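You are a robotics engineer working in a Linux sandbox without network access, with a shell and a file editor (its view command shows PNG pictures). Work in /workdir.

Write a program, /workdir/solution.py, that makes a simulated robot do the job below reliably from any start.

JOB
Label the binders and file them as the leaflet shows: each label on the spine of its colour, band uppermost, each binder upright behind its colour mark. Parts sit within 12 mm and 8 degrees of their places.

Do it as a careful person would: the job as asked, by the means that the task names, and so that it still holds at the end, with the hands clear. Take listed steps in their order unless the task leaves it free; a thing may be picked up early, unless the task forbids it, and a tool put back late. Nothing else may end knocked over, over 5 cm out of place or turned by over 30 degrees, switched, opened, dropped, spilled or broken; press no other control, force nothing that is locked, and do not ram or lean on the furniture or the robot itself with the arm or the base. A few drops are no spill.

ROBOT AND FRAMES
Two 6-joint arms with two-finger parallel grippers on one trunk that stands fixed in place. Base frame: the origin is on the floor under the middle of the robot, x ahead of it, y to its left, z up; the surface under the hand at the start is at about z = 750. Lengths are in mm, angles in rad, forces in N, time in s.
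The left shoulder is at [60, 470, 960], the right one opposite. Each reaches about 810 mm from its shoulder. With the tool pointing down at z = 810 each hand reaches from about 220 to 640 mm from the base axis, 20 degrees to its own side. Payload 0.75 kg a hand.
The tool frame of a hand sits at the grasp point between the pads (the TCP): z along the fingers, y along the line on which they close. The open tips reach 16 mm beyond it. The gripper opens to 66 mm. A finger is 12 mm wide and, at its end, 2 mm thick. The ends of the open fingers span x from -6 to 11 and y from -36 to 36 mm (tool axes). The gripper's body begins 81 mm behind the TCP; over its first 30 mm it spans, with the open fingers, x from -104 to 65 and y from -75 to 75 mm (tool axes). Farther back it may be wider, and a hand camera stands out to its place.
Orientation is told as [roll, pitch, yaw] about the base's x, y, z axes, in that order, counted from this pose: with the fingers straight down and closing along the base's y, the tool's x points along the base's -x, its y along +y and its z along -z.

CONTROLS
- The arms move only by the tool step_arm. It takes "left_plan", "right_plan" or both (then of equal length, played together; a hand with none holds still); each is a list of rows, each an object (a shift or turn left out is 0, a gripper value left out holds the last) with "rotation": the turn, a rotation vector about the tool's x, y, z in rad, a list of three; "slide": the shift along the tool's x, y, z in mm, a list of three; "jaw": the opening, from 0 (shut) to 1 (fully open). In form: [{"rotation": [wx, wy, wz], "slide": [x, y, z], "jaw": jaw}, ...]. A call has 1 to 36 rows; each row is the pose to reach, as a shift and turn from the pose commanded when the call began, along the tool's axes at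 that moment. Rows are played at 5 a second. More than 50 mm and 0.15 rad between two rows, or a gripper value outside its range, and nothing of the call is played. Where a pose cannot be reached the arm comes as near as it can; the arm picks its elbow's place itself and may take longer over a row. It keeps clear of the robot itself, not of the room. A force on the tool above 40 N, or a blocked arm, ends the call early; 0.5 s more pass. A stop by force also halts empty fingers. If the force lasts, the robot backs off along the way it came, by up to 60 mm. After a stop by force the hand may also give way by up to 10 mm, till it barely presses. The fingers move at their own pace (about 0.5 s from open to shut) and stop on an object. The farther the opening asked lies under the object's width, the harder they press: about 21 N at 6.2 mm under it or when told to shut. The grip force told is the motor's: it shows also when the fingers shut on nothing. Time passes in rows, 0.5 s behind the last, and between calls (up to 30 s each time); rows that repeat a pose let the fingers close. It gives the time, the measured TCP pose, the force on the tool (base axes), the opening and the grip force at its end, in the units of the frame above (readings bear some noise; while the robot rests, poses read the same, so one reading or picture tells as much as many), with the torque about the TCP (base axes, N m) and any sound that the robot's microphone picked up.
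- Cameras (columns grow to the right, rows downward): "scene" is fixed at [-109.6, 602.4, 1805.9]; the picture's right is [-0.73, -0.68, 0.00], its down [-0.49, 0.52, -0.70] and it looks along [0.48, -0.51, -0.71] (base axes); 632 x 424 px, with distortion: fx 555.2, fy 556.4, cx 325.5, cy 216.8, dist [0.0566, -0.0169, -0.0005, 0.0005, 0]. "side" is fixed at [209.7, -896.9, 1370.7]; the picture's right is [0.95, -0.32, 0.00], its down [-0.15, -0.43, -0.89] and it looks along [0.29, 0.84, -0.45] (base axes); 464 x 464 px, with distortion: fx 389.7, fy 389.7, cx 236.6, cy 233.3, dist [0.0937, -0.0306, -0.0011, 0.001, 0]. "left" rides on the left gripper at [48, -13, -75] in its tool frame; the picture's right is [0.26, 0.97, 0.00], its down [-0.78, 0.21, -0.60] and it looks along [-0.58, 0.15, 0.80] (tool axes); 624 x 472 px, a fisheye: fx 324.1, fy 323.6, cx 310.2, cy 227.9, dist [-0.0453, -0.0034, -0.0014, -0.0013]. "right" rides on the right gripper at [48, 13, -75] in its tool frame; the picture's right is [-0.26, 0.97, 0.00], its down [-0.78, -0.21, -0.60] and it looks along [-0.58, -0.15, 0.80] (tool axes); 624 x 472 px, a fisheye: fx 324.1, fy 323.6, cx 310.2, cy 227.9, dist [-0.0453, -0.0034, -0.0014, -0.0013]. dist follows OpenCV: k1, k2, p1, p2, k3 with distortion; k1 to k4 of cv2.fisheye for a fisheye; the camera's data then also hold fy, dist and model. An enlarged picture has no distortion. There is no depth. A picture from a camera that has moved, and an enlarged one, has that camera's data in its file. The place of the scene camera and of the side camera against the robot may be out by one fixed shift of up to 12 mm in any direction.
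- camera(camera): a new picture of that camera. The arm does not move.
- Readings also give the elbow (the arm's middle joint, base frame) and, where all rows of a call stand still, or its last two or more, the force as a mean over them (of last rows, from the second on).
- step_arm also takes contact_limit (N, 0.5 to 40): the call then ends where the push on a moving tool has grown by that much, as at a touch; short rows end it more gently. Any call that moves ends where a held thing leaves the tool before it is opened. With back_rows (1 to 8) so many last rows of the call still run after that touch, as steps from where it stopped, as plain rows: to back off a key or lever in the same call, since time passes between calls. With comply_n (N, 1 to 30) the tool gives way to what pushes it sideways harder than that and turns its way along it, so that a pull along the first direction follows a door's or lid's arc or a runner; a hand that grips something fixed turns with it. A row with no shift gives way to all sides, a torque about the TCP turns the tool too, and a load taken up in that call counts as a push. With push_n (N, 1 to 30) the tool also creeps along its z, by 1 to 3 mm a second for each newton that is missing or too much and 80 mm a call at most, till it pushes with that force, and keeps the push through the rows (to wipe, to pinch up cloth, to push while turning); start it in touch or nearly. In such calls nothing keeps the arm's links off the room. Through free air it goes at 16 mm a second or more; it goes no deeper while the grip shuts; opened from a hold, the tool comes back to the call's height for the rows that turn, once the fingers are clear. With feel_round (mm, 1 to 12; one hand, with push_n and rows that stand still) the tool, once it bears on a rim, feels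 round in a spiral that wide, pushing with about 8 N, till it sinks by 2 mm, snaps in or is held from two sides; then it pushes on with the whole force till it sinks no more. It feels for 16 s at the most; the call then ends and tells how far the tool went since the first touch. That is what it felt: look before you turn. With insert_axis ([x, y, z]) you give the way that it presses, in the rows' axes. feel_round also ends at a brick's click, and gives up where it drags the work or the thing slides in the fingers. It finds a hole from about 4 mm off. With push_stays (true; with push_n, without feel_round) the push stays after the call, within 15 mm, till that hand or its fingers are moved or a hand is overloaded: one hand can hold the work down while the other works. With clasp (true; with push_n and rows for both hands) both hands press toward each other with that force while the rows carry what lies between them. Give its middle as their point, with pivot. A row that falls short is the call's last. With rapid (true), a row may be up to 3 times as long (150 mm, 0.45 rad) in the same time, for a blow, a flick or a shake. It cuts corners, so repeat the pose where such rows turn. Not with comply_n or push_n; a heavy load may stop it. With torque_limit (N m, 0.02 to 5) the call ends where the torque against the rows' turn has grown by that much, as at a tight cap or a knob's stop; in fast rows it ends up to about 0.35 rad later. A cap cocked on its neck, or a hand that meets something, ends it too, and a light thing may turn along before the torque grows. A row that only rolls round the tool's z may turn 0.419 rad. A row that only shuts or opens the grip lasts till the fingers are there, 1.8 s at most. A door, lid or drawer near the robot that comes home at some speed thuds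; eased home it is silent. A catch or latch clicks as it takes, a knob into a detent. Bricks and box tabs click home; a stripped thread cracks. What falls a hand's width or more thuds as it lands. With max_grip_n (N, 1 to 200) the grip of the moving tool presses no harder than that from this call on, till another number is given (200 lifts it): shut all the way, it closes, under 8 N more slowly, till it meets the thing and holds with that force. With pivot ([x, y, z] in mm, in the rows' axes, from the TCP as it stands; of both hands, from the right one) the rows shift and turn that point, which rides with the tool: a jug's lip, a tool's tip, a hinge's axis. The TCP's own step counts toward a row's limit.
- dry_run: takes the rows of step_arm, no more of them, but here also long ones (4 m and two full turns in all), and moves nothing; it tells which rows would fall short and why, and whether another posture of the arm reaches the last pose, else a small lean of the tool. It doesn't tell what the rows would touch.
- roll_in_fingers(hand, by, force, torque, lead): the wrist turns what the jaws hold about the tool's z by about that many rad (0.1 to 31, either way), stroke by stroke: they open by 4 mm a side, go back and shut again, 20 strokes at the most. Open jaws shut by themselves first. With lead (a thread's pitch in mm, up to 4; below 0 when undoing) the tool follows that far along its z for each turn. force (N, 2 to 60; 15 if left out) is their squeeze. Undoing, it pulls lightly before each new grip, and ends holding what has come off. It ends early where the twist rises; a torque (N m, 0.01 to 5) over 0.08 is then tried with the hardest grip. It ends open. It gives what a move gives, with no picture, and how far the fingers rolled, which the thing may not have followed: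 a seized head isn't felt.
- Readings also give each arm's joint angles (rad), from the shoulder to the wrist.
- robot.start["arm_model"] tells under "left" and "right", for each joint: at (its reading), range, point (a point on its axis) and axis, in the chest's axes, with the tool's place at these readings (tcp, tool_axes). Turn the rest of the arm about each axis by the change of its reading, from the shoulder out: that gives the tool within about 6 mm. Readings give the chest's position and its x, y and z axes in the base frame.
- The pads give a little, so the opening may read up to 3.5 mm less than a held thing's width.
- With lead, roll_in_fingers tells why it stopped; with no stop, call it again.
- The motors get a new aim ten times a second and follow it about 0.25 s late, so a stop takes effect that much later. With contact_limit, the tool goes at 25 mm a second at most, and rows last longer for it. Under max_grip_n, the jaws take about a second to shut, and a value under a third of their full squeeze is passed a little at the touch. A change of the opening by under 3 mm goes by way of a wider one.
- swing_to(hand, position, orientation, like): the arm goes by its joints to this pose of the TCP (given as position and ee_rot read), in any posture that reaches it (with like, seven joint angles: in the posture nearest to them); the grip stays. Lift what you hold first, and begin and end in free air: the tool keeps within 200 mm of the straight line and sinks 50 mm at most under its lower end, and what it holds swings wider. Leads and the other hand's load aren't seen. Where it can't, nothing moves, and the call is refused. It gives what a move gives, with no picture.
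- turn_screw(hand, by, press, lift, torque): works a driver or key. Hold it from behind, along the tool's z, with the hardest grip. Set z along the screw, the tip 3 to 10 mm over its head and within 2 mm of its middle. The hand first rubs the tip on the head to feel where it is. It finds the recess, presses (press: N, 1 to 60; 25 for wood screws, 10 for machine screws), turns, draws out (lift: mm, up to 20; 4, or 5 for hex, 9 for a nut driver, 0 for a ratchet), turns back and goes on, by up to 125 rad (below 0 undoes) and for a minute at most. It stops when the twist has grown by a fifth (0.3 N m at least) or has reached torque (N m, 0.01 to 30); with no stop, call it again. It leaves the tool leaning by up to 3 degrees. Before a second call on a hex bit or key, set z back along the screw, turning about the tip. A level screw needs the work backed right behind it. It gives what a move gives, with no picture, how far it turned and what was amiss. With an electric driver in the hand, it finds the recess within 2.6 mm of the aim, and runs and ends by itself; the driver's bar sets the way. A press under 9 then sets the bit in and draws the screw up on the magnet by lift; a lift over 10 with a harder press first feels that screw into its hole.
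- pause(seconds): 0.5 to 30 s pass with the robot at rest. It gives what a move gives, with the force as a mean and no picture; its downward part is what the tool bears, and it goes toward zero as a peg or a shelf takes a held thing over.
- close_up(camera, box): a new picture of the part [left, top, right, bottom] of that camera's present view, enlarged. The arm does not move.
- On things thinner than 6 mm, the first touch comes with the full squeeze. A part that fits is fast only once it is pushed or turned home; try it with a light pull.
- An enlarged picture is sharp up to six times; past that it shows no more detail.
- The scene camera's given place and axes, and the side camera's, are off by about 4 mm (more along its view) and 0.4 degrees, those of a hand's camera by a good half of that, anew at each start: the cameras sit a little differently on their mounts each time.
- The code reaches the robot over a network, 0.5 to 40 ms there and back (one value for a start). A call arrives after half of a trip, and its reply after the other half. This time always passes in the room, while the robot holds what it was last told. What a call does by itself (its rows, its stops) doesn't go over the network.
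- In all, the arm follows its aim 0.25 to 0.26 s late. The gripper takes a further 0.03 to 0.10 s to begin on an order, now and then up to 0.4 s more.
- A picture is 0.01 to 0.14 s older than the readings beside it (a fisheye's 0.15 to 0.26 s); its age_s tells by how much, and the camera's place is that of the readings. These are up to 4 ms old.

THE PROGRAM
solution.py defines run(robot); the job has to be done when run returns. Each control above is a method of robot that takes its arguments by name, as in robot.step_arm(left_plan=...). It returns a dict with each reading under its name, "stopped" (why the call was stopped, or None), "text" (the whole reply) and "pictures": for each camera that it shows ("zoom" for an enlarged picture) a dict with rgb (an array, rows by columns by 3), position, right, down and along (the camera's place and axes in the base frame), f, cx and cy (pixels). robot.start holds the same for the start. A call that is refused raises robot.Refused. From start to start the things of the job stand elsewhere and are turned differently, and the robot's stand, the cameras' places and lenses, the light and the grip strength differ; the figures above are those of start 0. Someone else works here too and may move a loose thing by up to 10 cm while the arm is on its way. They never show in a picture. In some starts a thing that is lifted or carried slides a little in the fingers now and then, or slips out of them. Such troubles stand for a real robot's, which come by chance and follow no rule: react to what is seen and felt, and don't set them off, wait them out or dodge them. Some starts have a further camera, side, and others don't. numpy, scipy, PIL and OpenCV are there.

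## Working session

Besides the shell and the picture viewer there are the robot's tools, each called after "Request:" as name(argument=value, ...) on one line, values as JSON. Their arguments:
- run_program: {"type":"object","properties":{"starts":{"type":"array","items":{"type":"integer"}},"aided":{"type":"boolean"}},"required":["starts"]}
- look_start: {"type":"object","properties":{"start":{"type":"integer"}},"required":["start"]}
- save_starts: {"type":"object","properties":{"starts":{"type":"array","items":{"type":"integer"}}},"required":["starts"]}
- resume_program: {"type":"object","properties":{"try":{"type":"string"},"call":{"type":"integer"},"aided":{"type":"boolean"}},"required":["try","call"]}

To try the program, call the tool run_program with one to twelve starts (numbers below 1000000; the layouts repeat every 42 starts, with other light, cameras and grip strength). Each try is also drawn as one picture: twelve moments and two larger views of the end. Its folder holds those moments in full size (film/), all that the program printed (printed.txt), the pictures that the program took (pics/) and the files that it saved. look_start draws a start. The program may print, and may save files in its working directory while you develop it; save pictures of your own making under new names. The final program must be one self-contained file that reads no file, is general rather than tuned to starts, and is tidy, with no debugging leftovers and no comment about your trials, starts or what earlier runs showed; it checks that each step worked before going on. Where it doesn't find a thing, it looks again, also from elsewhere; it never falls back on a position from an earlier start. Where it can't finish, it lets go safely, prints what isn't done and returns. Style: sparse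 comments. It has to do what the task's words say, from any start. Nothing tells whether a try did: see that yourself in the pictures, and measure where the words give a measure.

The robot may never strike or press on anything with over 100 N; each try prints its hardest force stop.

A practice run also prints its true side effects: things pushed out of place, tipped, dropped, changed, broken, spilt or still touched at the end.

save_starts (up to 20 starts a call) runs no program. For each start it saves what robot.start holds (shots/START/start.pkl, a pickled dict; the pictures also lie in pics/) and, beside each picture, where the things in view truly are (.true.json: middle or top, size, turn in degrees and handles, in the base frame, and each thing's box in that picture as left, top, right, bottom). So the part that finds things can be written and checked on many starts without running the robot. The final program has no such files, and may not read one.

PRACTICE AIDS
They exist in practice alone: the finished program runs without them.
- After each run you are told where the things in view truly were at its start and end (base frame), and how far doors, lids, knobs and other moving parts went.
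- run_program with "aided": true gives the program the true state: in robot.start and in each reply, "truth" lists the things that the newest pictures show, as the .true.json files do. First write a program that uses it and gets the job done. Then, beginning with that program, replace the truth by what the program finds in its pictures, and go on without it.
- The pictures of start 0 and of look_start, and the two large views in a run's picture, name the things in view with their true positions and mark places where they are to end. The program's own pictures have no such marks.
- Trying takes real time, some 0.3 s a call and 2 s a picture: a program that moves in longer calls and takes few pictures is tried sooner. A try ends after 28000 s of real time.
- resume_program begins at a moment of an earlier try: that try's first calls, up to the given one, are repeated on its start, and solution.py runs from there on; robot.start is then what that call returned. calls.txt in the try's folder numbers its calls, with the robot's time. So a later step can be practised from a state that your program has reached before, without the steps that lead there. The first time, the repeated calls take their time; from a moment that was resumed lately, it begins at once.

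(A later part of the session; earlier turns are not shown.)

```bash
cd /workdir; cat src/80_steps.py
```

```text
# -------------------------------------------------------------------- steps

class Job(Planner):

    def survey(self):
        for arm in self.arms.values():
            arm.anchor()
            self.calibrate(arm)
        self.find_block()
        self.align(self.right)
        self.find_holder()
        self.look_at_holder(avoid=[self.right.pose])
        self.near_side = 1 if apply(inv(self.holder), SHOULDER['right'])[0] > 0 else -1
        self.look_at_block(self.left)
        self.align(self.left)
        self.find_binders()

    def home_in(self, arm, goal, see, jaw=None, abreast=True, within=1.0):
        """Looks and corrects until the hand stands where goal() wants it; abreast puts the camera in the grip's plane."""
        aside = shift(y=-arm.mount[1, 3] * abreast)
        if slack(arm.ik(goal() @ aside)) < 0:
            aside = np.eye(4)
        for _ in range(4):
            self.go(arm, goal() @ aside, jaw)
            if not see(arm.view(top=True)):
                return False
            far, angle = apart(arm.pose, goal() @ aside)
            DBG('  home', round(far, 1), round(np.degrees(angle), 1))
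            if far < 12 and angle < 0.06:
                arm.settle(goal(), within)
                return True
        return False

    def shut(self, arm, low, high, back, name, force=200):
        """Closes the fingers; unless they meet something of the right width, it lets go again."""
        wide = arm.opening
        if arm.jaw(0, max_grip_n=force) > high:
            arm.jaw(0, 5)
        if not low <= arm.opening <= high:
            show(arm, 'missed')
            arm.jaw(wide, 2)
            arm.slide(back, step=15)
            raise Lost(name)

    def drag_holder(self, target):
        arm = self.right
        room, _, G = self.drag_choice(target)
        DBG('drag', room, self.holder[:2, 3], target[:2, 3], np.degrees(yaw_of(inv(self.holder) @ target)).round())
        if room <= 0:
            raise Trouble('the holder cannot be moved')
        if not self.home_in(arm, lambda: backed(self.holder @ G, 55), self.holder_unmoved, 24, False, 2):
            raise Lost('holder')
        arm.creep(self.holder @ G)
        self.shut(arm, 1, 6, backed(arm.pose, 55), 'holder')
        if self.home is None:
            self.home = self.holder
        try:
            arm.slide(target @ G, step=8)
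        finally:
            show(arm, 'dragged', target @ G)
            self.holder = level(arm.pose @ inv(G), TABLE)
            self.seen_by.pop('holder')
            arm.release(24)
            arm.slide(backed(arm.pose, 55), step=15)
        if not self.look_at_holder():
            raise Lost('holder')
        tell('binder holder')

    def holder_drawn_out(self):
        return self.home is not None and apart(self.holder, self.home)[0] > 33

    def return_holder(self, colours=()):
        """Puts the holder back near its place, if the slots of these colours can be reached there with some to spare."""
        if self.holder_drawn_out():
            way = (self.holder - self.home)[:3, 3] / apart(self.holder, self.home)[0]
            target, beyond = (shift(*far * way) @ self.home for far in (18, 8))
            needed = 0.15 if len(self.filed) >= 4 else 0.5
            reached = len(colours) < 2 or all(self.filing_choice(c, T)[0] > needed for c in colours for T in (target, beyond))
            if reached and self.drag_choice(target)[0] > 0:
                self.drag_holder(target)

    def place_holder(self, colours):
        """Draws the holder nearer for the slots that are out of reach, and puts it back once those are filled."""
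        if len(self.filed) > self.filed_when_drawn:
            self.return_holder(colours[:2])
        room = self.filing_choice(colours[0], self.holder)[0]
        if room <= (0.1 if len(self.filed) >= 4 else 0.3):
            better, _, target = self.pull_choice(colours[:3])
            if better > max(room, 0):
                self.drag_holder(target)
                self.filed_when_drawn = len(self.filed)
            elif room <= 0:
                raise Trouble(f'the {colours[0]} slot is out of reach')

    def grip_binder(self, arm, colour, G, approach, opening):
        if not self.home_in(arm, lambda: approach(self.binders[colour] @ G), lambda view: self.see_standing(arm, view, colour),
                            opening, within=1.5):
            raise Lost(colour)
        binder = self.binders[colour]
        arm.creep(binder @ G, stage=32)
        show(arm, 'at binder', binder @ G)
        self.shut(arm, 18, 25, approach(binder @ G), colour)
        off = G @ inv(arm.pose) @ self.binders.pop(colour)
        arm.load, arm.colour = inv(G) @ pose(rot(1, rotvec(off)[1]), off[:3, 3] * (1, 0, 1)), colour

    def set_down(self, arm, place):
        self.go(arm, lifted(place, 35) @ inv(arm.load))
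        arm.settle(lifted(place, 24) @ inv(arm.load), 1.5)
        arm.lower(lifted(place, height) @ inv(arm.load) for height in (11, -2))
        show(arm, 'down', place @ inv(arm.load))
        colour = arm.colour
        self.binders[colour], self.seen_by[colour] = place, arm
        arm.release(24, 44)
        arm.slide(backed(arm.pose, 60), step=20)
        if spine_up(place):
            seen = self.see_binder(arm, arm.view(), colour)
        else:
            seen = (self.look_at_upright if upright(place) else self.look_at_binder)(arm, colour)
        if not seen:
            raise Lost(colour)
        tell(colour + ' spine label', colour + ' binder')

    def carry(self, arm, colour, G, approach, opening, way, place):
        """Takes a binder, leads it along a way that was planned from where it was thought to be, and stands it down."""
        planned = self.binders[colour]
        self.grip_binder(arm, colour, G, approach, opening)
        arm.slide(*(arm.pose @ arm.load @ inv(planned) @ way @ inv(arm.load)), step=20)
        self.set_down(arm, place)

    def bring(self, colour):
        """Carries a binder by its spine to where both hands can work on it."""
        room, _, station = self.station_choice(colour)
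        DBG('station', room, station[:2, 3], np.degrees(yaw_of(station)).round())
        reach, _, arm, G, way = self.spine_choice(colour, station)
        if min(room + 0.4, reach + 0.4 * in_sorter(self.binders[colour])) < 0:
            return self.restand(colour)
        self.carry(arm, colour, G, lambda T: lifted(T, 45), 36, way, station)

    def take_label(self, colour):
        """Pinches a label by its edges; one that lies loose, with the fingertips pressed down beside it."""
        arm, G = chosen(self.label_choice(colour, self.binders[colour]), f'take the {colour} label', -0.5)
        loose = colour in self.loose
        name = colour + ' label' if loose else 'block'

        def grip(height):
            return lifted(self.label_source(colour) @ G, height)

        def see(view):
            return self.see_label(arm, view, colour) if loose else self.see_block(arm, view)

        if not self.home_in(arm, lambda: grip(30), see, 30, False, 2):
            raise Lost(name)
        arm.settle(grip(5 * loose), 0.8, step=10)
        if loose:
            arm.slide(grip(-4), step=3)
            arm.send([arm.aim] * 8, 0, max_grip_n=8)
        show(arm, 'at label', grip(0))
        self.shut(arm, 14, 20, grip(30), name, 8)
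        arm.label, arm.colour = inv(arm.pose) @ self.label_source(colour), colour
        del (self.loose if loose else self.labels)[colour]
        arm.slide(lifted(arm.pose, 45), step=8)

    def lay_label(self, colour, arm):
        def goal(height):
            return lifted(self.binders[colour] @ shift(LABEL_ON_SPINE) @ inv(arm.label), height)

        if not self.home_in(arm, lambda: goal(35), lambda view: self.see_binder(arm, view, colour), within=2):
            raise Lost(colour)
        height = 7 + (arm.pose @ arm.label)[2, 3] - (arm.pose @ inv(TIP))[2, 3]
        arm.settle(goal(height), 1.5, 2, step=8)
        show(arm, 'over spine', goal(height))
        arm.release(30)
        self.laid[colour] = np.eye(4)
        arm.slide(lifted(arm.pose, 40), step=15, jaw=50)

    def check_label(self, colour):
        """Where a label that was laid on its spine is now."""
        arm, place = self.right, self.binders[colour] @ shift(LABEL_ON_SPINE)

        def see(view):
            if not self.see_binder(arm, view, colour):
                raise Lost(colour)
            return self.see_laid_label(arm, view, colour)

        if not (see(arm.view()) or self.look_at(arm, apply(place, LABEL_CORNERS * 2), 200, see, [arm.pose], tries=2)):
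            del self.laid[colour]
            self.last_seen[colour + ' label'] = place
            raise Trouble(f'the {colour} label does not show on its spine')
        return self.binders[colour] @ shift(LABEL_ON_SPINE) @ self.laid[colour]

    def press_label(self, colour):
        arm, G = self.right, self.press_choice(colour, self.binders[colour])[2]
        self.go(arm, lifted(self.binders[colour] @ shift(LABEL_ON_SPINE) @ G, 60), jaw=50)
        place = self.check_label(colour)
        if apart(arm.pose, place @ G)[0] > 80:
            self.go(arm, lifted(place @ G, 60))
        arm.jaw(0, max_grip_n=200)
        for x in (0, -22, 22):
            spot = place @ shift(x) @ G
            arm.settle(lifted(spot, 8), 2)
            arm.slide(lifted(spot, -9), step=4)
            arm.send([arm.aim] * 3)
            show(arm, 'pressed', spot)
            arm.slide(lifted(spot, 8), step=10)
        arm.slide(lifted(place @ G, 60), step=20)
        arm.jaw(50)
        self.check_label(colour)
        self.stuck.add(colour)
        tell(colour + ' spine label', colour + ' binder')

    def stand_upright(self, colour):
        """Tips a binder up by its top, and stands it where it can be taken for filing."""
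        G, = chosen(self.tipping_choice(colour, self.binders[colour]), f'tip the {colour} binder')
        place, = chosen(self.upright_choice(colour, G), f'stand the {colour} binder upright')
        DBG('stand', (place @ TOP_EDGE)[:3, 3], np.degrees(yaw_of(place @ TOP_EDGE)).round())
        self.carry(self.right, colour, G, lambda T: backed(T, 60), 40, tipped(self.binders[colour]), place)

    def restand(self, colour):
        """Brings a binder that has fallen, or stands wrongly or out of reach, one step nearer to being worked on."""
        binder = self.binders[colour]
        room, _, *plan = self.restand_choice(colour)
        DBG('restand', room, *([plan[0].side, plan[1][:3, 3], upper_rim(plan[-1]), apply(plan[-1], (0, 0, -84))] if room > 0 else []))
        if room > 0:
            arm, G, opening, way, place = plan
            self.carry(arm, colour, G, lambda T: backed(T, 60), opening, way, place)
        elif standing(binder) or self.over_holder(binder):
            self.lose(colour)
            raise Trouble(f'no hand can take the {colour} binder')
        elif squarely(binder) and self.raising_room(colour, binder) > 0.1:
            self.raise_binder(colour)
        else:
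            self.shove(colour)

    def shove(self, colour):
        room, _, *plan = self.stroke_choice(colour)
        if room <= 0:
            self.lose(colour)
            raise Trouble(f'the {colour} binder lies where no hand can move it')
        (arm, path, presses, expected), planned = plan, self.binders[colour]
        DBG('shove', room, arm.side, path[1][:3, 3], path[2][:3, 3], apply(expected, (0, 0, -84)), np.degrees(yaw_of(expected @ inv(planned))))
        if self.seen_by.get(colour) is not arm and not self.look_at_binder(arm, colour):
            raise Lost(colour)
        self.go(arm, path[0], 66)
        self.see_anyhow(arm, arm.view(), colour)
        change = shift(*((self.binders[colour] - planned) @ MIDDLE)[:3, 3] * (1, 1, 0))
        start, end = change @ path[1:3]
        arm.jaw(0, max_grip_n=200)
        arm.settle(lifted(start, 25), 2)
        self.lose(colour)
        try:
            arm.slide(start, step=6)
            if presses:
                arm.send([arm.aim] * 6, push_n=8)
            show(arm, 'touch', start)
            arm.slide(end, step=9, **({'push_n': 8} if presses else {}))
            show(arm, 'shoved', end)
        finally:
            arm.slide(lifted(arm.pose, 70), step=20)
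            arm.anchor()
        self.binders[colour] = change @ expected
        if not self.look_at_binder(arm, colour, tries=1):
            self.lose(colour)
        else:
            DBG('   turned', np.degrees(yaw_of(self.binders[colour] @ inv(planned)))); tell(colour + ' binder')

    def raise_binder(self, colour):
        """Lifts a flat binder between the fingertips of both hands until it hangs, and stands it on its fore edge."""
        ways = {arm: self.clasp_choice(colour, self.binders[colour], arm)[2] for arm in self.arms.values()}
        outward = {arm: way[0] * self.binders[colour][:3, 0] for arm, way in ways.items()}
        hands, touching, pressing = {}, {}, {}

        def play(*legs):
            """Each leg is a number of rows and what becomes of a hand's pose in them."""
            rows = {arm: [] for arm in hands}
            for count, change in legs:
                for arm in hands:
                    rows[arm] += list(np.linspace(hands[arm], change(arm), count + 1)[1:])
                    hands[arm] = rows[arm][-1]
            together(self.robot, rows)
            for arm in hands: show(arm, 'played', hands[arm])

        try:
            for arm, way in ways.items():
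                if not self.home_in(arm, lambda: lifted(clasping(self.binders[colour], *way, 18), 50),
                                    lambda view: self.see_anyhow(arm, view, colour), 66, False, 2):
                    raise Lost(colour)
                binder = self.binders[colour]
                hands[arm], arm.waiting = clasping(binder, *way, 18), True
                touching[arm], pressing[arm] = clasping(binder, *way, -4), clasping(binder, *way, -4, 9)
                arm.settle(lifted(hands[arm], 22), 2, 2, step=12)
                arm.settle(hands[arm], 1.5, step=8)
                show(arm, 'beside', hands[arm])
                if apart(arm.pose, hands[arm])[0] > 7:
                    raise Blocked(f'something is in the way of the {arm.side} hand')
            self.binders[colour] = level(binder @ MIDDLE, STAND_TOP)
            play((5, touching.get), (3, pressing.get))
            play((3, lambda arm: lifted(hands[arm], 12)), (18, lambda arm: hoisted(binder, pressing[arm], 168)), (8, hands.get))
            play((6, lambda arm: lifted(hands[arm], -25)))
            for _ in range(4):
                overhang = self.see_overhang(colour)
                tell(colour + ' binder')
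                if norm(overhang) < 6:
                    break
                play((6, lambda arm: shift(*-overhang - 2 * Z) @ hands[arm]))
            play((12, lambda arm: shift(*outward[arm] * 26) @ hands[arm]))
        finally:
            for arm in hands:
                arm.waiting = False
            for arm in hands:
                arm.slide(backed(arm.pose, 55), step=20)
        if not self.look_at_binder(self.right, colour):
            raise Lost(colour)

    def enter(self, way):
        """Takes the held binder into its slot, and lowers it behind the lip as far as it goes."""
        arm = self.right
        arm.creep(*way[1:-3])
        arm.settle(way[-4], 2, 2, step=12)
        show(arm, 'entering', way[-4])
        arm.creep(way[-3], stage=32, came=way[:-4])
        arm.lower(way[-2:], step=10)
        show(arm, 'down', way[-1])

    def file(self, colour):
        arm = self.right
        room, _, G, entry = self.filing_choice(colour, self.holder)
        DBG('filing', room, G[2, 3] + 84, np.degrees(np.arcsin(-G[2, 2])).round(), entry)
        if room <= 0:
            raise Trouble(f'the {colour} slot is out of reach')
        if self.top_room(colour, self.binders[colour], G) <= 0.1:
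            return self.restand(colour)
        self.grip_binder(arm, colour, G, lambda T: backed(T, 60), 40)
        arm.slide(lifted(arm.pose, 40), step=15)

        def way():
            return [T @ inv(arm.load) for T in entry_poses(self.holder, colour, entry)]

        for attempt in range(3):
            if not self.look_past_binder(lambda: way()[0]):
                raise Lost('holder')
            if self.home_in(arm, lambda: way()[0], self.glimpse_holder, abreast=False):
                tell(colour + ' binder', 'binder holder')
                try:
                    self.enter([shift(*self.holder[:3, 1] * (0, 4, -4)[attempt]) @ T for T in way()])
                    break
                except Blocked as trouble:
                    note(self, trouble)
        else:
            raise Lost('holder')
        self.filed.add(colour)
        arm.release(27)
        arm.slide(backed(arm.pose, 45), step=15)
        view = arm.view()
        self.glimpse_holder(view)
        if not (self.see_filed(view, colour) or self.look_at_holder(lambda view: self.see_holder(view) and self.see_filed(view, colour))):
            self.binders[colour] = self.slot(colour)
            raise Lost(colour)
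        tell(colour + ' binder', 'binder holder', colour + ' spine label')

    def put_label_back(self, arm):
        colour = arm.colour
        k = self.places_on_block[colour]

        def goal(height):
            return lifted(self.block @ label_place(k) @ inv(arm.label), height)

        self.home_in(arm, lambda: goal(35), lambda view: self.see_block(arm, view), abreast=False, within=2)
        arm.settle(goal(1), 1, step=8)
        arm.release(30)
        self.labels[colour] = k
        arm.slide(lifted(arm.pose, 40), step=15)

    def step(self, colour, later):
        """Does the next thing that this binder needs."""
        binder = self.binders.get(colour)
        holding = next((arm for arm in self.arms.values() if arm.label is not None), None)
        if self.left.load is not None or self.right.load is not None:
            self.let_go(self.left if self.right.load is None else self.right)
        elif holding and (binder is None or not spine_up(binder) or in_sorter(binder)):
            self.put_label_back(holding)
        elif holding:
            self.lay_label(colour, holding)
        elif binder is None:
            self.find_binder(colour)
        elif colour in self.stuck and in_place(inv(self.slot(colour) @ TOP_EDGE) @ binder @ TOP_EDGE):
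            self.filed.add(colour)
            del self.binders[colour]
        elif colour in self.stuck and upright(binder):
            self.place_holder([colour, *later])
            self.file(colour)
        elif not spine_up(binder):
            self.restand(colour)
        elif in_sorter(binder) or self.badly_placed(colour):
            self.place_holder([colour, *later])
            self.bring(colour)
        elif colour in self.labels or colour in self.loose:
            self.take_label(colour)
        elif colour not in self.laid:
            self.find_label(colour)
        elif colour not in self.stuck:
            self.press_label(colour)
        else:
            self.stand_upright(colour)

    def let_go(self, arm):
        """Stands a held binder on the table."""
        arm.view(top=True)
        for place in islice(self.free_places(arm), 0, 30, 10):
            try:
                return self.set_down(arm, place)
            except Trouble:
                if arm.load is None:
                    raise
        colour, height = arm.colour, apply(arm.pose @ arm.load, BINDER_CORNERS)[:, 2].min() - TABLE
        with suppress(Blocked):
            arm.slide(lifted(arm.pose, -height), step=5, contact_limit=8)
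        self.last_seen[colour] = arm.pose @ arm.load
        arm.release(24, 44)
        arm.slide(backed(arm.pose, 60), step=20)

    def draw_back(self, arm):
        """Opens a hand that has lost its load, and lifts it off."""
        arm.jaw(30, 2)
        ways = [shift(-back, 0, up) @ arm.pose for up in (110, 70, 30) for back in (0, 40)]
        arm.slide(next((T for T in ways if slack(arm.ik(T)) > 0), arm.pose), step=20)
        arm.anchor()

    def recover(self, trouble):
        if self.last_move and not isinstance(trouble, Slip):
            arm, goal = self.last_move
            arm.shunned.append(goal)
        if isinstance(trouble, Slip):
            self.last_seen[trouble.colour if trouble.thing == 'binder' else trouble.colour + ' label'] = trouble.place
            self.draw_back(trouble.arm)
        elif isinstance(trouble, Lost) and trouble.name in self.binders:
            self.lose(trouble.name)
        elif isinstance(trouble, Lost) and trouble.name.endswith('label'):
            self.last_seen[trouble.name] = self.loose.pop(trouble.name.split()[0])
        for arm in self.arms.values():
            if arm.load is not None:
                self.let_go(arm)
        if isinstance(trouble, Lost) and trouble.name == 'holder':
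            self.look_at_holder() or self.find_holder()
        elif isinstance(trouble, Lost) and trouble.name == 'block':
            self.look_at_block(self.right)

    def attempt(self, action, *arguments):
        """Whether an action went through; if not, it puts things in order for another try."""
        self.last_move = None
        for setbacks in range(5):
            try:
                action(*arguments)
                return setbacks == 0
            except Exception as trouble:
                note(self, trouble)
                if setbacks and not isinstance(trouble, (Slip, Lost)):
                    break
                action, arguments = self.recover, [trouble]
        return False

    def finish(self, colour, later):
        troubles = 0
        for _ in range(40):
            if colour in self.filed or troubles > 4:
                break
            troubles += not self.attempt(self.step, colour, later)
        for arm in self.arms.values():
            if arm.label is not None:
                self.attempt(self.put_label_back, arm)
            arm.shunned.clear()

    def label_and_file(self):
        """Works from the farthest slot to the nearest, and then takes up again what was left."""
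        order = COLOURS[::self.near_side]
        for _ in range(2):
            for colour in order:
                DBG('=====', colour)
                self.finish(colour, [other for other in order if other != colour and other not in self.filed])
            self.attempt(self.return_holder)

    def work(self):
        if any(self.attempt(self.survey) for _ in range(3)):
            self.label_and_file()
        for arm in self.arms.values():
            self.attempt(self.rest, arm)

    def left_undone(self):
        for colour in COLOURS:
            if colour not in self.stuck:
                yield f'the {colour} label is not on its binder'
            elif norm(self.laid[colour][:3, 3]) > 12 or abs(yaw_of(self.laid[colour])) > np.radians(8):
                yield f'the {colour} label sits askew'
            if colour not in self.filed:
                yield f'the {colour} binder is not filed'
        if self.holder_drawn_out():
            yield 'the holder is not back in its place'


def run(robot):
    job = Job(robot)
    job.work()
    undone = list(job.left_undone())
    print('Not done: ' + '; '.join(undone) if undone else 'All six binders are labelled and filed.')
```

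```bash
cd /workdir; cat src/70_job.py; cat src/50_plan.py | head -150
```

```text
# ------------------------------------------------------------------ choices
# Of hand, grip and place; each gives (room, cost, ...).

class Planner(Scene):

    def exits(self, binder, rim=SPINE):
        """Ways to lift a binder clear of what it stands in."""
        if self.over_holder(binder):
            back, spans = -self.holder[:3, 1], ((98, 92), (84, 142), (14, 209))
        elif self.over_sorter(binder, 60) or in_sorter(binder):
            back, spans = -(binder if in_sorter(binder) else self.sorter)[:3, 0], ((40, 190), (110, 190), (180, 190))
        else:
            return [np.array([lifted(binder, 45)]) if squarely(binder) else righted(binder, rim)]
        return [np.array([lifted(binder, 58), shift(*back * far + up * Z) @ binder]) for far, up in spans]

    def spine_choice(self, colour, station):
        boxes, binder = self.obstacles((colour,)), self.binders[colour]
        options = []
        for k, way in enumerate(self.exits(binder)):
            for lean in (0.15, 0.3, 0.45, 0.6):
                for arm in (self.left, self.right)[:1 + (binder[1, 3] < 0)]:
                    room = min(comfort(arm, poses @ spine_grip(lean), boxes, 36, fingers=False)
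                               for poses in ([binder, *way], [station, lifted(station, 70)]))
                    options.append((room, 0.2 * abs(lean - 0.3) + 0.02 * k, arm, spine_grip(lean), way))
        return best_of(options)

    def label_choice(self, colour, station):
        boxes, options = self.obstacles((colour,)), []
        for arm, (cost, G) in product(self.arms.values(), LOOSE_GRIPS if colour in self.loose else LABEL_GRIPS):
            source, target = self.label_source(colour) @ G, station @ shift(LABEL_ON_SPINE) @ G
            room = min(comfort(arm, [source, lifted(source, 45)], boxes + [binder_box(station)], fingers=False),
                       comfort(arm, [target, lifted(target, 50)], boxes))
            options.append((room, cost + 0.02 * (arm is self.left), arm, G))
        return best_of(options)

    def press_choice(self, colour, station):
        place, boxes = station @ shift(LABEL_ON_SPINE), self.obstacles((colour,))
        return best_of((comfort(self.right, [place @ G, lifted(place @ G, 60)], boxes), 0.1 * apart(self.right.pose, place @ G)[1], G)
                       for G in (grasp((0, 0, 0), 0, flip) @ TIP for flip in (False, True)))

    def tipping_choice(self, colour, binder, rim=TOP):
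        boxes, way = self.obstacles((colour,)), tipped(binder, rim)
        room = min(binder_room(T, boxes) for T in (binder, way[-2]))
        return best_of((min(room, comfort(self.right, [backed(binder @ G, 60), binder @ G, *way @ G], boxes, 40)),
                        0.2 * abs((binder @ G)[2, 2] + 0.57) + 0.05 * ((binder @ G)[2, 0] < 0), G)
                       for G in TIPPING_GRIPS[rim, tipping_sense(binder, rim)])

    def station_room(self, colour, station, *more):
        """How well the work that is left can be done on a binder that stands spine up here."""
        room = 1
        for choice in (self.tipping_choice, *more, *[self.press_choice] * (colour not in self.stuck),
                       *[self.label_choice] * (colour in self.labels or colour in self.loose)):
            if room > 0:
                room = min(room, choice(colour, station)[0])
        return room

    def station_choice(self, colour):
        places = grid([250, 280, 320], np.arange(-140, 21, 40), STAND_TOP, np.radians([-95, -78, -60]))
        return first_good((self.station_room(colour, flat(*place), self.spine_choice), cost, flat(*place))
                          for cost, place in by_cost(np.hypot(places[:, 0] - 255, places[:, 1] + 60) / 1000, places))

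    def badly_placed(self, colour):
        room = self.station_room(colour, self.binders[colour])
        return room < 0.1 and self.station_choice(colour)[0] > room + 0.4

    def filing_choice(self, colour, holder):
        boxes = self.obstacles((colour, 'holder', *self.filed))
        filled = [box(holder, (-112, -90, 0), (112, 90, 213))]
        ways = [np.array(entry_poses(holder, colour, entry)) for entry in ENTRIES]
        clear = []
        for way in ways:
            front = apply(way[:2], BINDER_BALLS[:, :3]).reshape(-1, 3)
            front = front[apply(inv(holder), front)[:, 1] < -100]
            clear.append(gaps(front, 12, boxes[1:]).min() / 25 if len(front) else 1)
        pairs = [(k, G) for k in range(len(ENTRIES)) for G in FILING_GRIPS]
        ahead = apply(inv(np.array([ways[k][0] @ G for k, G in pairs]) @ self.right.mount), [apply(holder, (0, 0, 100))])[:, 0]
        costs = 0.25 * np.maximum(np.arccos(ahead[:, 2] / norm(ahead, axis=1)) - 0.5, 0)
        costs += [0.04 * k + abs(G[2, 3] + 84) / 500 + 0.15 * abs(G[2, 2]) for k, G in pairs]
        return first_good((min(clear[k], comfort(self.right, [*ways[k] @ G, backed(ways[k][-1] @ G, 45)], boxes + filled, fingers=False)),
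                           cost, G, ENTRIES[k]) for cost, (k, G) in by_cost(costs, pairs))

    def drag_choice(self, target):
        """How to hold the holder's near wall, to draw it over the table to the target."""
        boxes = self.obstacles(('holder', *self.filed))
        own = holder_boxes(np.eye(4)) + [binder_box(slot_place(colour)) for colour in self.filed]
        feet = np.array([(x, y, 30) for x in (-112, 0, 112) for y in (-92, 0, 92)])
        way = np.array([self.holder] + line_of_poses(self.holder, target, 40, 0.2))
        free = gaps(apply(way, feet), 0, DESK_ENDS + boxes[len(ROOM):])
        clear = 1 if (free >= np.minimum(np.minimum(free[0], free[-1] if self.home is not None else 15), 15) - 2).all() else -1
        return best_of((min(clear, (gaps(apply(G, HAND_BALLS[:, :3]), HAND_BALLS[:, 3], own).min() + 8) / 25,
                            comfort(self.right, np.concatenate([backed(way[:1] @ G, 55), way @ G, backed(way[-1:] @ G, 55)]), boxes, 24)),
                        0.1 * abs(G[2, 2] + 0.7), G) for G in WALL_GRIPS[self.near_side])

    def pull_choice(self, colours):
        """Where to draw the holder so that the right hand reaches the slots of these colours."""
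        def option(cost, far, turn):
            target = self.holder @ shift(*rot(2, turn)[:, 0] * far * self.near_side)
            room = self.drag_choice(target)[0]
            for colour in colours:
                if room > 0:
                    room = min(room, self.filing_choice(colour, target)[0])
            return room, cost, target

        pulls = list(product(range(30, 220, 15), np.radians([0, 15, -15, 30, -30, 50, -50])))
        costs = [far / 400 + 0.12 * abs(turn) for far, turn in pulls]
        return first_good(option(cost, *pull) for cost, pull in by_cost(costs, pulls))

    def top_room(self, colour, place, G):
        return comfort(self.right, [lifted(place @ G, 40), place @ G, backed(place @ G, 60)], self.obstacles((colour,)), 40)

    def upright_choice(self, colour, first):
        """Where to set the binder down upright from the first grip, to take it up with the one for filing."""
        second, entry = self.filing_choice(colour, self.holder)[2:]
        before_slot = self.right.ik(entry_poses(self.holder, colour, entry)[0] @ second)
        places = np.array([flat(*place) @ UPRIGHT for place in
                           grid([260, 310, 370], np.arange(-320, -39, 56), UPRIGHT_TOP, np.radians(np.arange(-180, 180, 20)))])
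        travel = 1.5 * np.abs(self.right.ik(places @ second) - before_slot).max(1)
        travel += np.abs(self.right.ik(places @ first) - self.right.ik(self.binders[colour] @ first)).max(1)
        boxes = self.obstacles((colour,))
        return first_good((min(binder_room(T, boxes), self.top_room(colour, T, first), self.top_room(colour, T, second)), cost, T)
                          for cost, T in by_cost(travel / 12, places))

    def free_places(self, arm):
        """Where the held binder can be stood on the table, nearest first."""
        held, boxes = arm.pose @ arm.load, self.obstacles()
        rim = upper_rim(held)
        places = around(level(held @ RIMS[rim], TABLE + DEPTHS[rim]), 280, 35, 1.2, 0.4)
        places = np.array([flat(*place) for place in places]) @ inv(RIMS[rim])
        for _, T in by_cost(np.abs(arm.ik(places @ inv(arm.load)) - arm.q).sum(1), places):
            if binder_room(T, boxes) > 1 and comfort(arm, [lifted(T, 35) @ inv(arm.load), backed(T @ inv(arm.load), 60)], boxes) > 0.4:
                yield T

    def good_places(self, colour, rim):
        """Where a binder can stand with this rim up for its next step."""
        boxes, G = self.obstacles((colour,)), self.filing_choice(colour, self.holder)[2]

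        def room(T):
            if rim == SPINE:
                return self.station_room(colour, T)
            if rim == TOP and colour in self.stuck:
                return self.top_room(colour, T, G)
            return self.tipping_choice(colour, T, TOP if rim == FORE else SPINE)[0]

        places = grid([255, 290, 330, 375], np.arange(-300, 40, 40), TABLE + DEPTHS[rim], np.radians(np.arange(-180, 180, 20)))
        places = np.array([flat(*place) for place in places]) @ inv(RIMS[rim])
        rooms = np.array([room(T) if binder_room(T, boxes) > 0.8 else -1 for T in places])
        return places[rooms > np.clip(0.6 * rooms.max(), 0.1, 0.4)]

    def restand_choice(self, colour):
        """Hand, grip, way up and new place for a binder that cannot be worked on as it is."""
        binder, boxes, snug = self.binders[colour], self.obstacles((colour,)), self.over_holder(self.binders[colour])
        steps_left, opening = (1, 0, 1, 2) if colour in self.stuck else (0, 1, 2, 1), 32 if snug else 38
        holds, costs, places = [], [], {}
        for rim in range(4):
            rise = (binder @ RIMS[rim])[2, 2]
            if rise > 0.3:
                grips, ways = LIFTING_GRIPS[rim], [way for way in self.exits(binder, rim) if binder_room(way[-1], boxes) > -0.3]
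            elif rise > -0.3 and standing(binder) and binder_room(tipped(binder, rim)[-2], boxes) > 0.2:
                grips, ways = TIPPING_GRIPS[rim, tipping_sense(binder, rim)], [tipped(binder, rim)]
            else:
                continue
            for G, way, arm in product(grips, ways, self.arms.values()):
                holds.append((arm, rim, G, way))
                costs.append(0.6 * steps_left[rim] + norm((way[-1] @ G - way[-1] @ MIDDLE)[:2, 3]) / 250 + 0.05 * (way[-1] @ G)[2, 2])

        def option(cost, arm, rim, G, way):
            room = comfort(arm, [backed(binder @ G, 60), binder @ G, *way @ G], boxes, fingers=False)
            if room > 0:
                room = min(room, (finger_gap(binder @ G, opening, boxes) + (12 if snug else 3)) / 12)
            if room > 0 and rim not in places:
                places[rim] = self.good_places(colour, rim)
            if room <= 0 or not len(places[rim]):
                return -9, cost
            q = arm.ik(places[rim] @ G)
            travel = np.abs(q - arm.ik(way[-1] @ G)).max(1) / 12 + 9 * (slack(q) < 0.05)
            at_place, _, place = first_good((comfort(arm, [lifted(T @ G, 35), T @ G, backed(T @ G, 60)], boxes, 44), far, T)
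                                            for far, T in islice(by_cost(travel, places[rim]), 12))
            return min(room, at_place) if at_place > 0 else -9, cost, arm, G, opening, way, place

        return first_good(option(cost, *hold) for cost, hold in by_cost(costs, holds))

    def clasp_choice(self, colour, binder, arm):
        """How this hand presses on its end of a flat binder."""
        boxes = self.obstacles((colour,))
        end = np.sign(binder[1, 0] * SHOULDER[arm.side][1])
        ways = [(end, lean, spin) for lean in (0.65, 0.5, 0.85) for spin in np.radians([70, 110, -70, -110, 50, 130, -50, -130])]

        def room(way):
            T = clasping(binder, *way, 14)
            reach = comfort(arm, [lifted(T, 50), T, hoisted(binder, T, 165)], boxes, 66, fingers=False)
            return reach if reach <= 0 else min(reach, finger_gap(T, 66, boxes[1:]) / 15)

        return first_good((room(way), k / 150, way) for k, way in enumerate(ways))

    def raising_room(self, colour, binder):
        room = min(abs(binder[1, 0]) * 4 - 2, binder_room(binder, self.obstacles((colour,))) + 0.3)
        for arm in self.arms.values():
            if room > 0:
                room = min(room, self.clasp_choice(colour, binder, arm)[0])
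        return room

    def raising_distances(self, colour, walls):
        """For each pose of the grid of lying poses, how long the way is to one from which the binder can be raised."""
        face = pose(rot(0, np.copysign(np.pi / 2, self.binders[colour][2, 1]))) @ inv(MIDDLE)
        x, y, yaw = np.moveaxis(np.indices(LYING_COUNTS), 0, -1).reshape(-1, 3).T * LYING_STEPS[:, None] + LYING_FIRST[:, None]
        T = np.tile(np.eye(4), (len(x), 1, 1))
        T[:, :3, :3], T[:, 0, 3], T[:, 1, 3], T[:, 2, 3] = rot(2, yaw), x, y, TABLE + 11
        T = T @ face
        free, rooms = gaps(apply(T, BINDER_OUTLINE), 0, walls).min(1), np.zeros(len(T))
        for k in np.nonzero((free > 3) & (np.abs(np.sin(yaw)) > 0.8) & (np.abs(x - 340) < 72) & (np.abs(y + 70) < 260))[0]:
            rooms[k] = self.raising_room(colour, T[k])
        left = np.where(rooms > np.clip(0.6 * rooms.max(), 0.1, 0.45), 0, 1e4).reshape(LYING_COUNTS)
        toll = 1 + np.maximum(3 - free, 0).reshape(LYING_COUNTS) / 4
        toll[[0, -1]] = toll[:, [0, -1]] = 60
        for _, axis, sense in product(range(50), range(3), (1, -1)):
            left = np.minimum(left, np.roll(left, sense, axis) + toll * LYING_STEPS[axis] * (1, 1, 220)[axis])
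        return left

    def stroke_choice(self, colour):
        """A stroke of the shut fingers that brings a fallen binder nearer to a place where it can be raised."""
        binder, boxes = self.binders[colour], self.obstacles((colour,))
        # A flat binder slides under the labels' ends, and some way under the robot's platform.
        walls = [(shift(-75 * squarely(binder)) @ boxes[1][0], boxes[1][1])] + [(T, half) for T, half in boxes[2:] if half[2] > 5]
        walls = [(T, half + 500 * np.abs(T[2, :3]).round()) for T, half in walls]
        spots, moves, presses = random_strokes(binder, 5000)
        ways = shoved(binder, spots, moves, np.where(presses, 500, 100))
        ends = ways[:, -1] @ MIDDLE
        cells = (np.c_[ends[:, :2, 3], np.arctan2(ends[:, 1, 0], ends[:, 0, 0])] - LYING_FIRST) / LYING_STEPS
        left = map_coordinates(self.raising_distances(colour, walls), cells.T, order=1, mode='grid-wrap')
        before, free = (gaps(apply(T, BINDER_OUTLINE), 0, walls) for T in (binder, ways))
        costs = (left + 0.05 * norm(moves, axis=1)) / 150 + 60 * (free < np.minimum(before, 3) - 3).any((1, 2))

        def option(cost, k):
            start = spots[k] - 20 * moves[k] / norm(moves[k]) * (not presses[k])
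            start[2] = spots[k, 2] if presses[k] else TABLE + 9
            end = np.r_[(spots + moves)[k, :2], start[2]]
            options = []
            for arm, turn, lean in product(self.arms.values(), (0, 0.8, -0.8), (0, 0.3)):
                away = start - SHOULDER[arm.side]
                tool = flat(0, 0, 0, np.arctan2(away[1], away[0]) + turn) @ grasp((0, 0, 0), lean) @ TIP
                path = np.array([shift(*point) @ tool for point in (start + 70 * Z, start, end, end + 50 * Z)])
                options.append((2 * comfort(arm, path, boxes[1:], 0), cost + 0.03 * abs(turn) + 0.1 * lean,
                                arm, path, presses[k], ways[k, -1]))
            return best_of(options)

        return first_good(option(cost, k) for cost, k in islice(by_cost(costs, range(len(costs))), 400) if cost < 60)


# ----------------------------------------------------------------- planning

FINGER_BALLS = np.array([(3.5, 2, 11, 5), (2, 6, -2, 9), (0, 11, -18, 14), (-2, 17, -38, 20), (-2, 18, -62, 25)], float)
HAND_BALLS = np.array([(x, y, -93, 17) for x in (-22, 6) for y in (-60, -30, 0, 30, 60)]
                      + [(43, -12, -83, 25), (43, 12, -83, 25), (-60, 0, -122, 28), (-92, 0, -122, 28),
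                         (0, 0, -125, 38), (0, 0, -160, 38), (0, 0, -200, 42)], float)
BINDER_BALLS = np.array([(x, 0, z, 12) for x in np.linspace(-103, 103, 8) for z in np.linspace(-160, -8, 6)])
ROOM = [box(np.eye(4), *span) for span in (
    ((-500, -1500, 0), (1500, 1500, TABLE)),
    ((-300, -650, 0), (182, 650, 835)),
    ((0, 410, 0), (125, 530, 1000)), ((0, -530, 0), (125, -410, 1000)),
    ((650, -320, 0), (1500, 900, 1040)), ((780, -320, 0), (1500, 900, 1200)),
    ((380, 560, 0), (1500, 1200, 830)),
    ((640, -1200, 0), (1500, -320, 900)), ((300, -1200, 0), (1500, -640, 900)), ((720, -1200, 0), (1500, -640, 1200)))]
PLATFORM = box(np.eye(4), (-300, -650, 776), (180, 650, 833))
DESK_ENDS = [ROOM[1], box(np.eye(4), (640, -1500, 0), (1500, 1500, 1500)), box(np.eye(4), (0, -1500, 0), (1500, -640, 1500))]


def balls(arm, q, opening, load=None, fingers=True):
    """Balls that cover the forearm, the hand and the binder that it holds."""
    elbow, T = chain(arm.side, q)[0], arm.fk(q)
    wrist = T[:, :3, 3] - HAND * T[:, :3, 2]
    local = [HAND_BALLS]
    if fingers:
        local += [(FINGER_BALLS + (0, opening / 2, 0, 0)) * (1, s, 1, 1) for s in (1, -1)]
    if load is not None:
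        local.append(np.c_[apply(load, BINDER_BALLS[:, :3]), BINDER_BALLS[:, 3]])
    local = np.vstack(local)
    forearm = elbow[:, None] + (wrist - elbow)[:, None] * np.linspace(0.3, 0.85, 4)[:, None]
    return np.concatenate([apply(T, local[:, :3]), forearm], 1), np.r_[local[:, 3], [40] * 4]


def gaps(centres, radii, boxes):
    out = []
    for T, half in boxes:
        beyond = np.abs((centres - T[:3, 3]) @ T[:3, :3]) - half
        out.append((norm(np.maximum(beyond, 0), axis=-1) + np.minimum(beyond.max(-1), 0) - radii).min(-1))
    return np.stack(out, -1)


def comfort(arm, poses, boxes, opening=30, load=None, fingers=True):
    """Above 0 where the arm can go through the poses; the higher the more room it has, and lower where it failed before."""
    poses, q = np.asarray(poses), arm.ik(poses)
    room = min(slack(q).min() / 0.35, (q[:, 4].min() - 0.25) / 0.3, 2.5 * (q[:, 2].min() - LOWEST[2]) ** 2)
    if room < 0 or (len(q) > 1 and np.abs(np.diff(q, axis=0)).max() > 2.5):
        return min(room, 0) - 0.4
    room = min(room, gaps(*balls(arm, q, opening, load, fingers), boxes).min() / 25, 1.0)
    for T in arm.shunned:
        if ((norm(poses[:, :3, 3] - T[:3, 3], axis=1) < 45) & (norm(rotvec(inv(T) @ poses), axis=1) < 0.1)).any():
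            room = min(room, room / 2, 0.35)
    return room


def lever(arm, poses):
    """How far the held binder's middle is out from under the grip."""
    return norm((poses[:, :3, :3] @ apply(arm.load, (0, 0, -84)))[:, :2], axis=1)


def route(arm, goal, boxes, margin=28):
    """Joint angles that lead clear of the boxes to the goal, with a carried binder hanging from the grip."""
    ends = np.array([arm.q, goal])
    end_poses = arm.fk(ends)

    def measures(q):
        room = gaps(*balls(arm, q, arm.opening, arm.load), boxes)
        return room if arm.load is None else np.c_[room, margin + max(45, lever(arm, end_poses).min() + 10) - lever(arm, arm.fk(q))]

    at_ends = measures(ends)

    def free(q):
        away = norm(arm.fk(q)[:, None, :3, 3] - end_poses[:, :3, 3], axis=2) + 60 * np.abs(q[:, None] - ends).max(2)
        needed = np.minimum(margin, (at_ends - 3 + margin / 190 * np.maximum(away[..., None] - 20, 0)).min(1))
        return (measures(q) >= needed).all(1)

    def shortest(nodes, neighbours, known):
        cost = (np.abs(nodes[:, None] - nodes) * (2.5, 2.2, 1.8, 1, 1.2, 1)).max(2) + 0.05
        linked = cost.argsort(1).argsort(1) <= neighbours
        cost *= linked | linked.T
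        for (a, b), passable in known.items():
            cost[a, b] = cost[b, a] = cost[a, b] * passable
        for _ in range(600):
            before, way = dijkstra(cost, indices=0, return_predecessors=True)[1], [1]
            if before[1] < 0:
                return None
            while way[0]:
                way.insert(0, before[way[0]])
            for a, b in zip(way, way[1:]):
                if (a, b) not in known:
                    known[a, b] = free(np.linspace(nodes[a], nodes[b], int(np.abs(nodes[b] - nodes[a]).max() / 0.04) + 2)).all()
                    cost[a, b] = cost[b, a] = cost[a, b] * known[a, b]
            if all(known[pair] for pair in zip(way, way[1:])):
                return nodes[way[1:]]
        return None

    random, known = np.random.default_rng(1), {}
    q = arm.ik([shift(-back, 0, up) @ T for T in end_poses for up in (0, 50, 100, 160) for back in (0, 60, 130) if up or back])
    nodes = np.vstack([ends, q[(slack(q) > 0.1) & free(q)]])
    for scatter in (15, 50, 90, 130, 170, 170):
        way = shortest(nodes, max(16, 40 - len(nodes)), known)
        if way is not None:
            return shortest(np.vstack([ends, way[:-1]]), len(way), {}) if len(way) > 1 else way
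        t = np.clip(random.uniform(-0.2, 1.2, (600, 1)), 0, 1)
        T = arm.fk(ends[0] + t * (ends[1] - ends[0]))
        T[:300, :3, :3] = rot(2, random.normal(size=300) * scatter / 70) @ end_poses[(t[:300, 0] > 0.5).astype(int), :3, :3]
        T[:, :3, 3] += (random.normal(size=(600, 3)) * (0.7, 0.7, 0.8) + (-0.2, 0, 0.8)) * (scatter + 35)
        q = arm.ik(T)
        q = q[slack(q) > 0.1]
        nodes = np.vstack([nodes, random.permutation(q[free(q)])[:80]])
    if margin > 10:
        return route(arm, goal, boxes, margin - 9)
    raise NoWay(f'the {arm.side} arm finds no free way')


def viewpoint(arm, points, boxes, distance, avoid, seed, slant):
    """A tool pose from which the open hand's camera sees the points, away from the given places."""
    random, middle, n = np.random.default_rng(seed), points.mean(0), 1500
    toward = np.c_[random.normal(size=(n, 2)) * (0.4 - 0.3 * norm(slant)), -np.ones(n)] + random.choice([-1, 1], (n, 1)) * slant
    toward /= norm(toward, axis=1)[:, None]
    across = np.cross(toward, rot(2, random.uniform(-np.pi, np.pi, n))[:, 0])
    across /= norm(across, axis=1)[:, None]
    T = np.tile(np.eye(4), (n, 1, 1))
    T[:, :3, :3] = np.stack([np.cross(across, toward), across, toward], -1) @ rot(1, random.uniform(0.15, 0.45, n))
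    T[:, :3, 3] = middle - toward * distance * random.uniform(0.9, 1.15, (n, 1)) - T[:, :3, :3] @ arm.mount[:3, 3]
    q = arm.ik(T)
    usable = (slack(q) > 0.15) & (q[:, 4] > 0.4) & (gaps(*balls(arm, q, 66), boxes).min(1) > 30)
    T, q = T[usable], q[usable]
    if not len(T):
        raise Trouble(f'the {arm.side} hand finds no place to look from')
    view = arm.blank_view(arm.widest or arm.opening)
    shown = sample(view.clear, view.project(apply(inv(T @ arm.mount), points))).mean(1)
    score = shown - 0.08 * np.abs(q - arm.q).max(1)
    for k, tool in enumerate(T):
        score[k] -= hidden(apply(tool, arm.mount[:3, 3]), points[::4], boxes[len(ROOM):]).mean()
    for place in avoid:
        score += np.minimum(norm(T[:, :2, 3] - place[:2, 3], axis=1), 0.7 * distance) / distance
    return T[np.argmax(score)]


def viewpoint_with_load(arm, near, edges, blockers, boxes, avoid, seed):
    """A tool pose close to near from which many of the edges show past the held binder."""
    random, n = np.random.default_rng(seed), 2500
    spread = np.linspace(0, 1.3, n)[:, None] * (random.normal(size=(n, 6)) + (0, 0, 0, -0.6, 0, 0.5))
    T = np.tile(near, (n, 1, 1))
    T[:, :3, :3] = Rotation.from_rotvec(spread[:, :3] * (0.2, 0.2, 0)).as_matrix() @ rot(2, spread[:, 2] * 1.2) @ near[:3, :3]
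    T[:, :3, 3] += spread[:, 3:] * (120, 120, 60)
    q = arm.ik(T)
    usable = (slack(q) > 0.1) & (q[:, 4] > 0.3) & (lever(arm, T) < max(40, lever(arm, near[None])[0]))
    usable[usable] = gaps(*balls(arm, q[usable], arm.opening, arm.load), boxes).min(1) > 25
    T, q = np.concatenate([near[None], T[usable][:400]]), np.vstack([arm.ik(near), q[usable][:400]])
    view = arm.blank_view(arm.opening)
```

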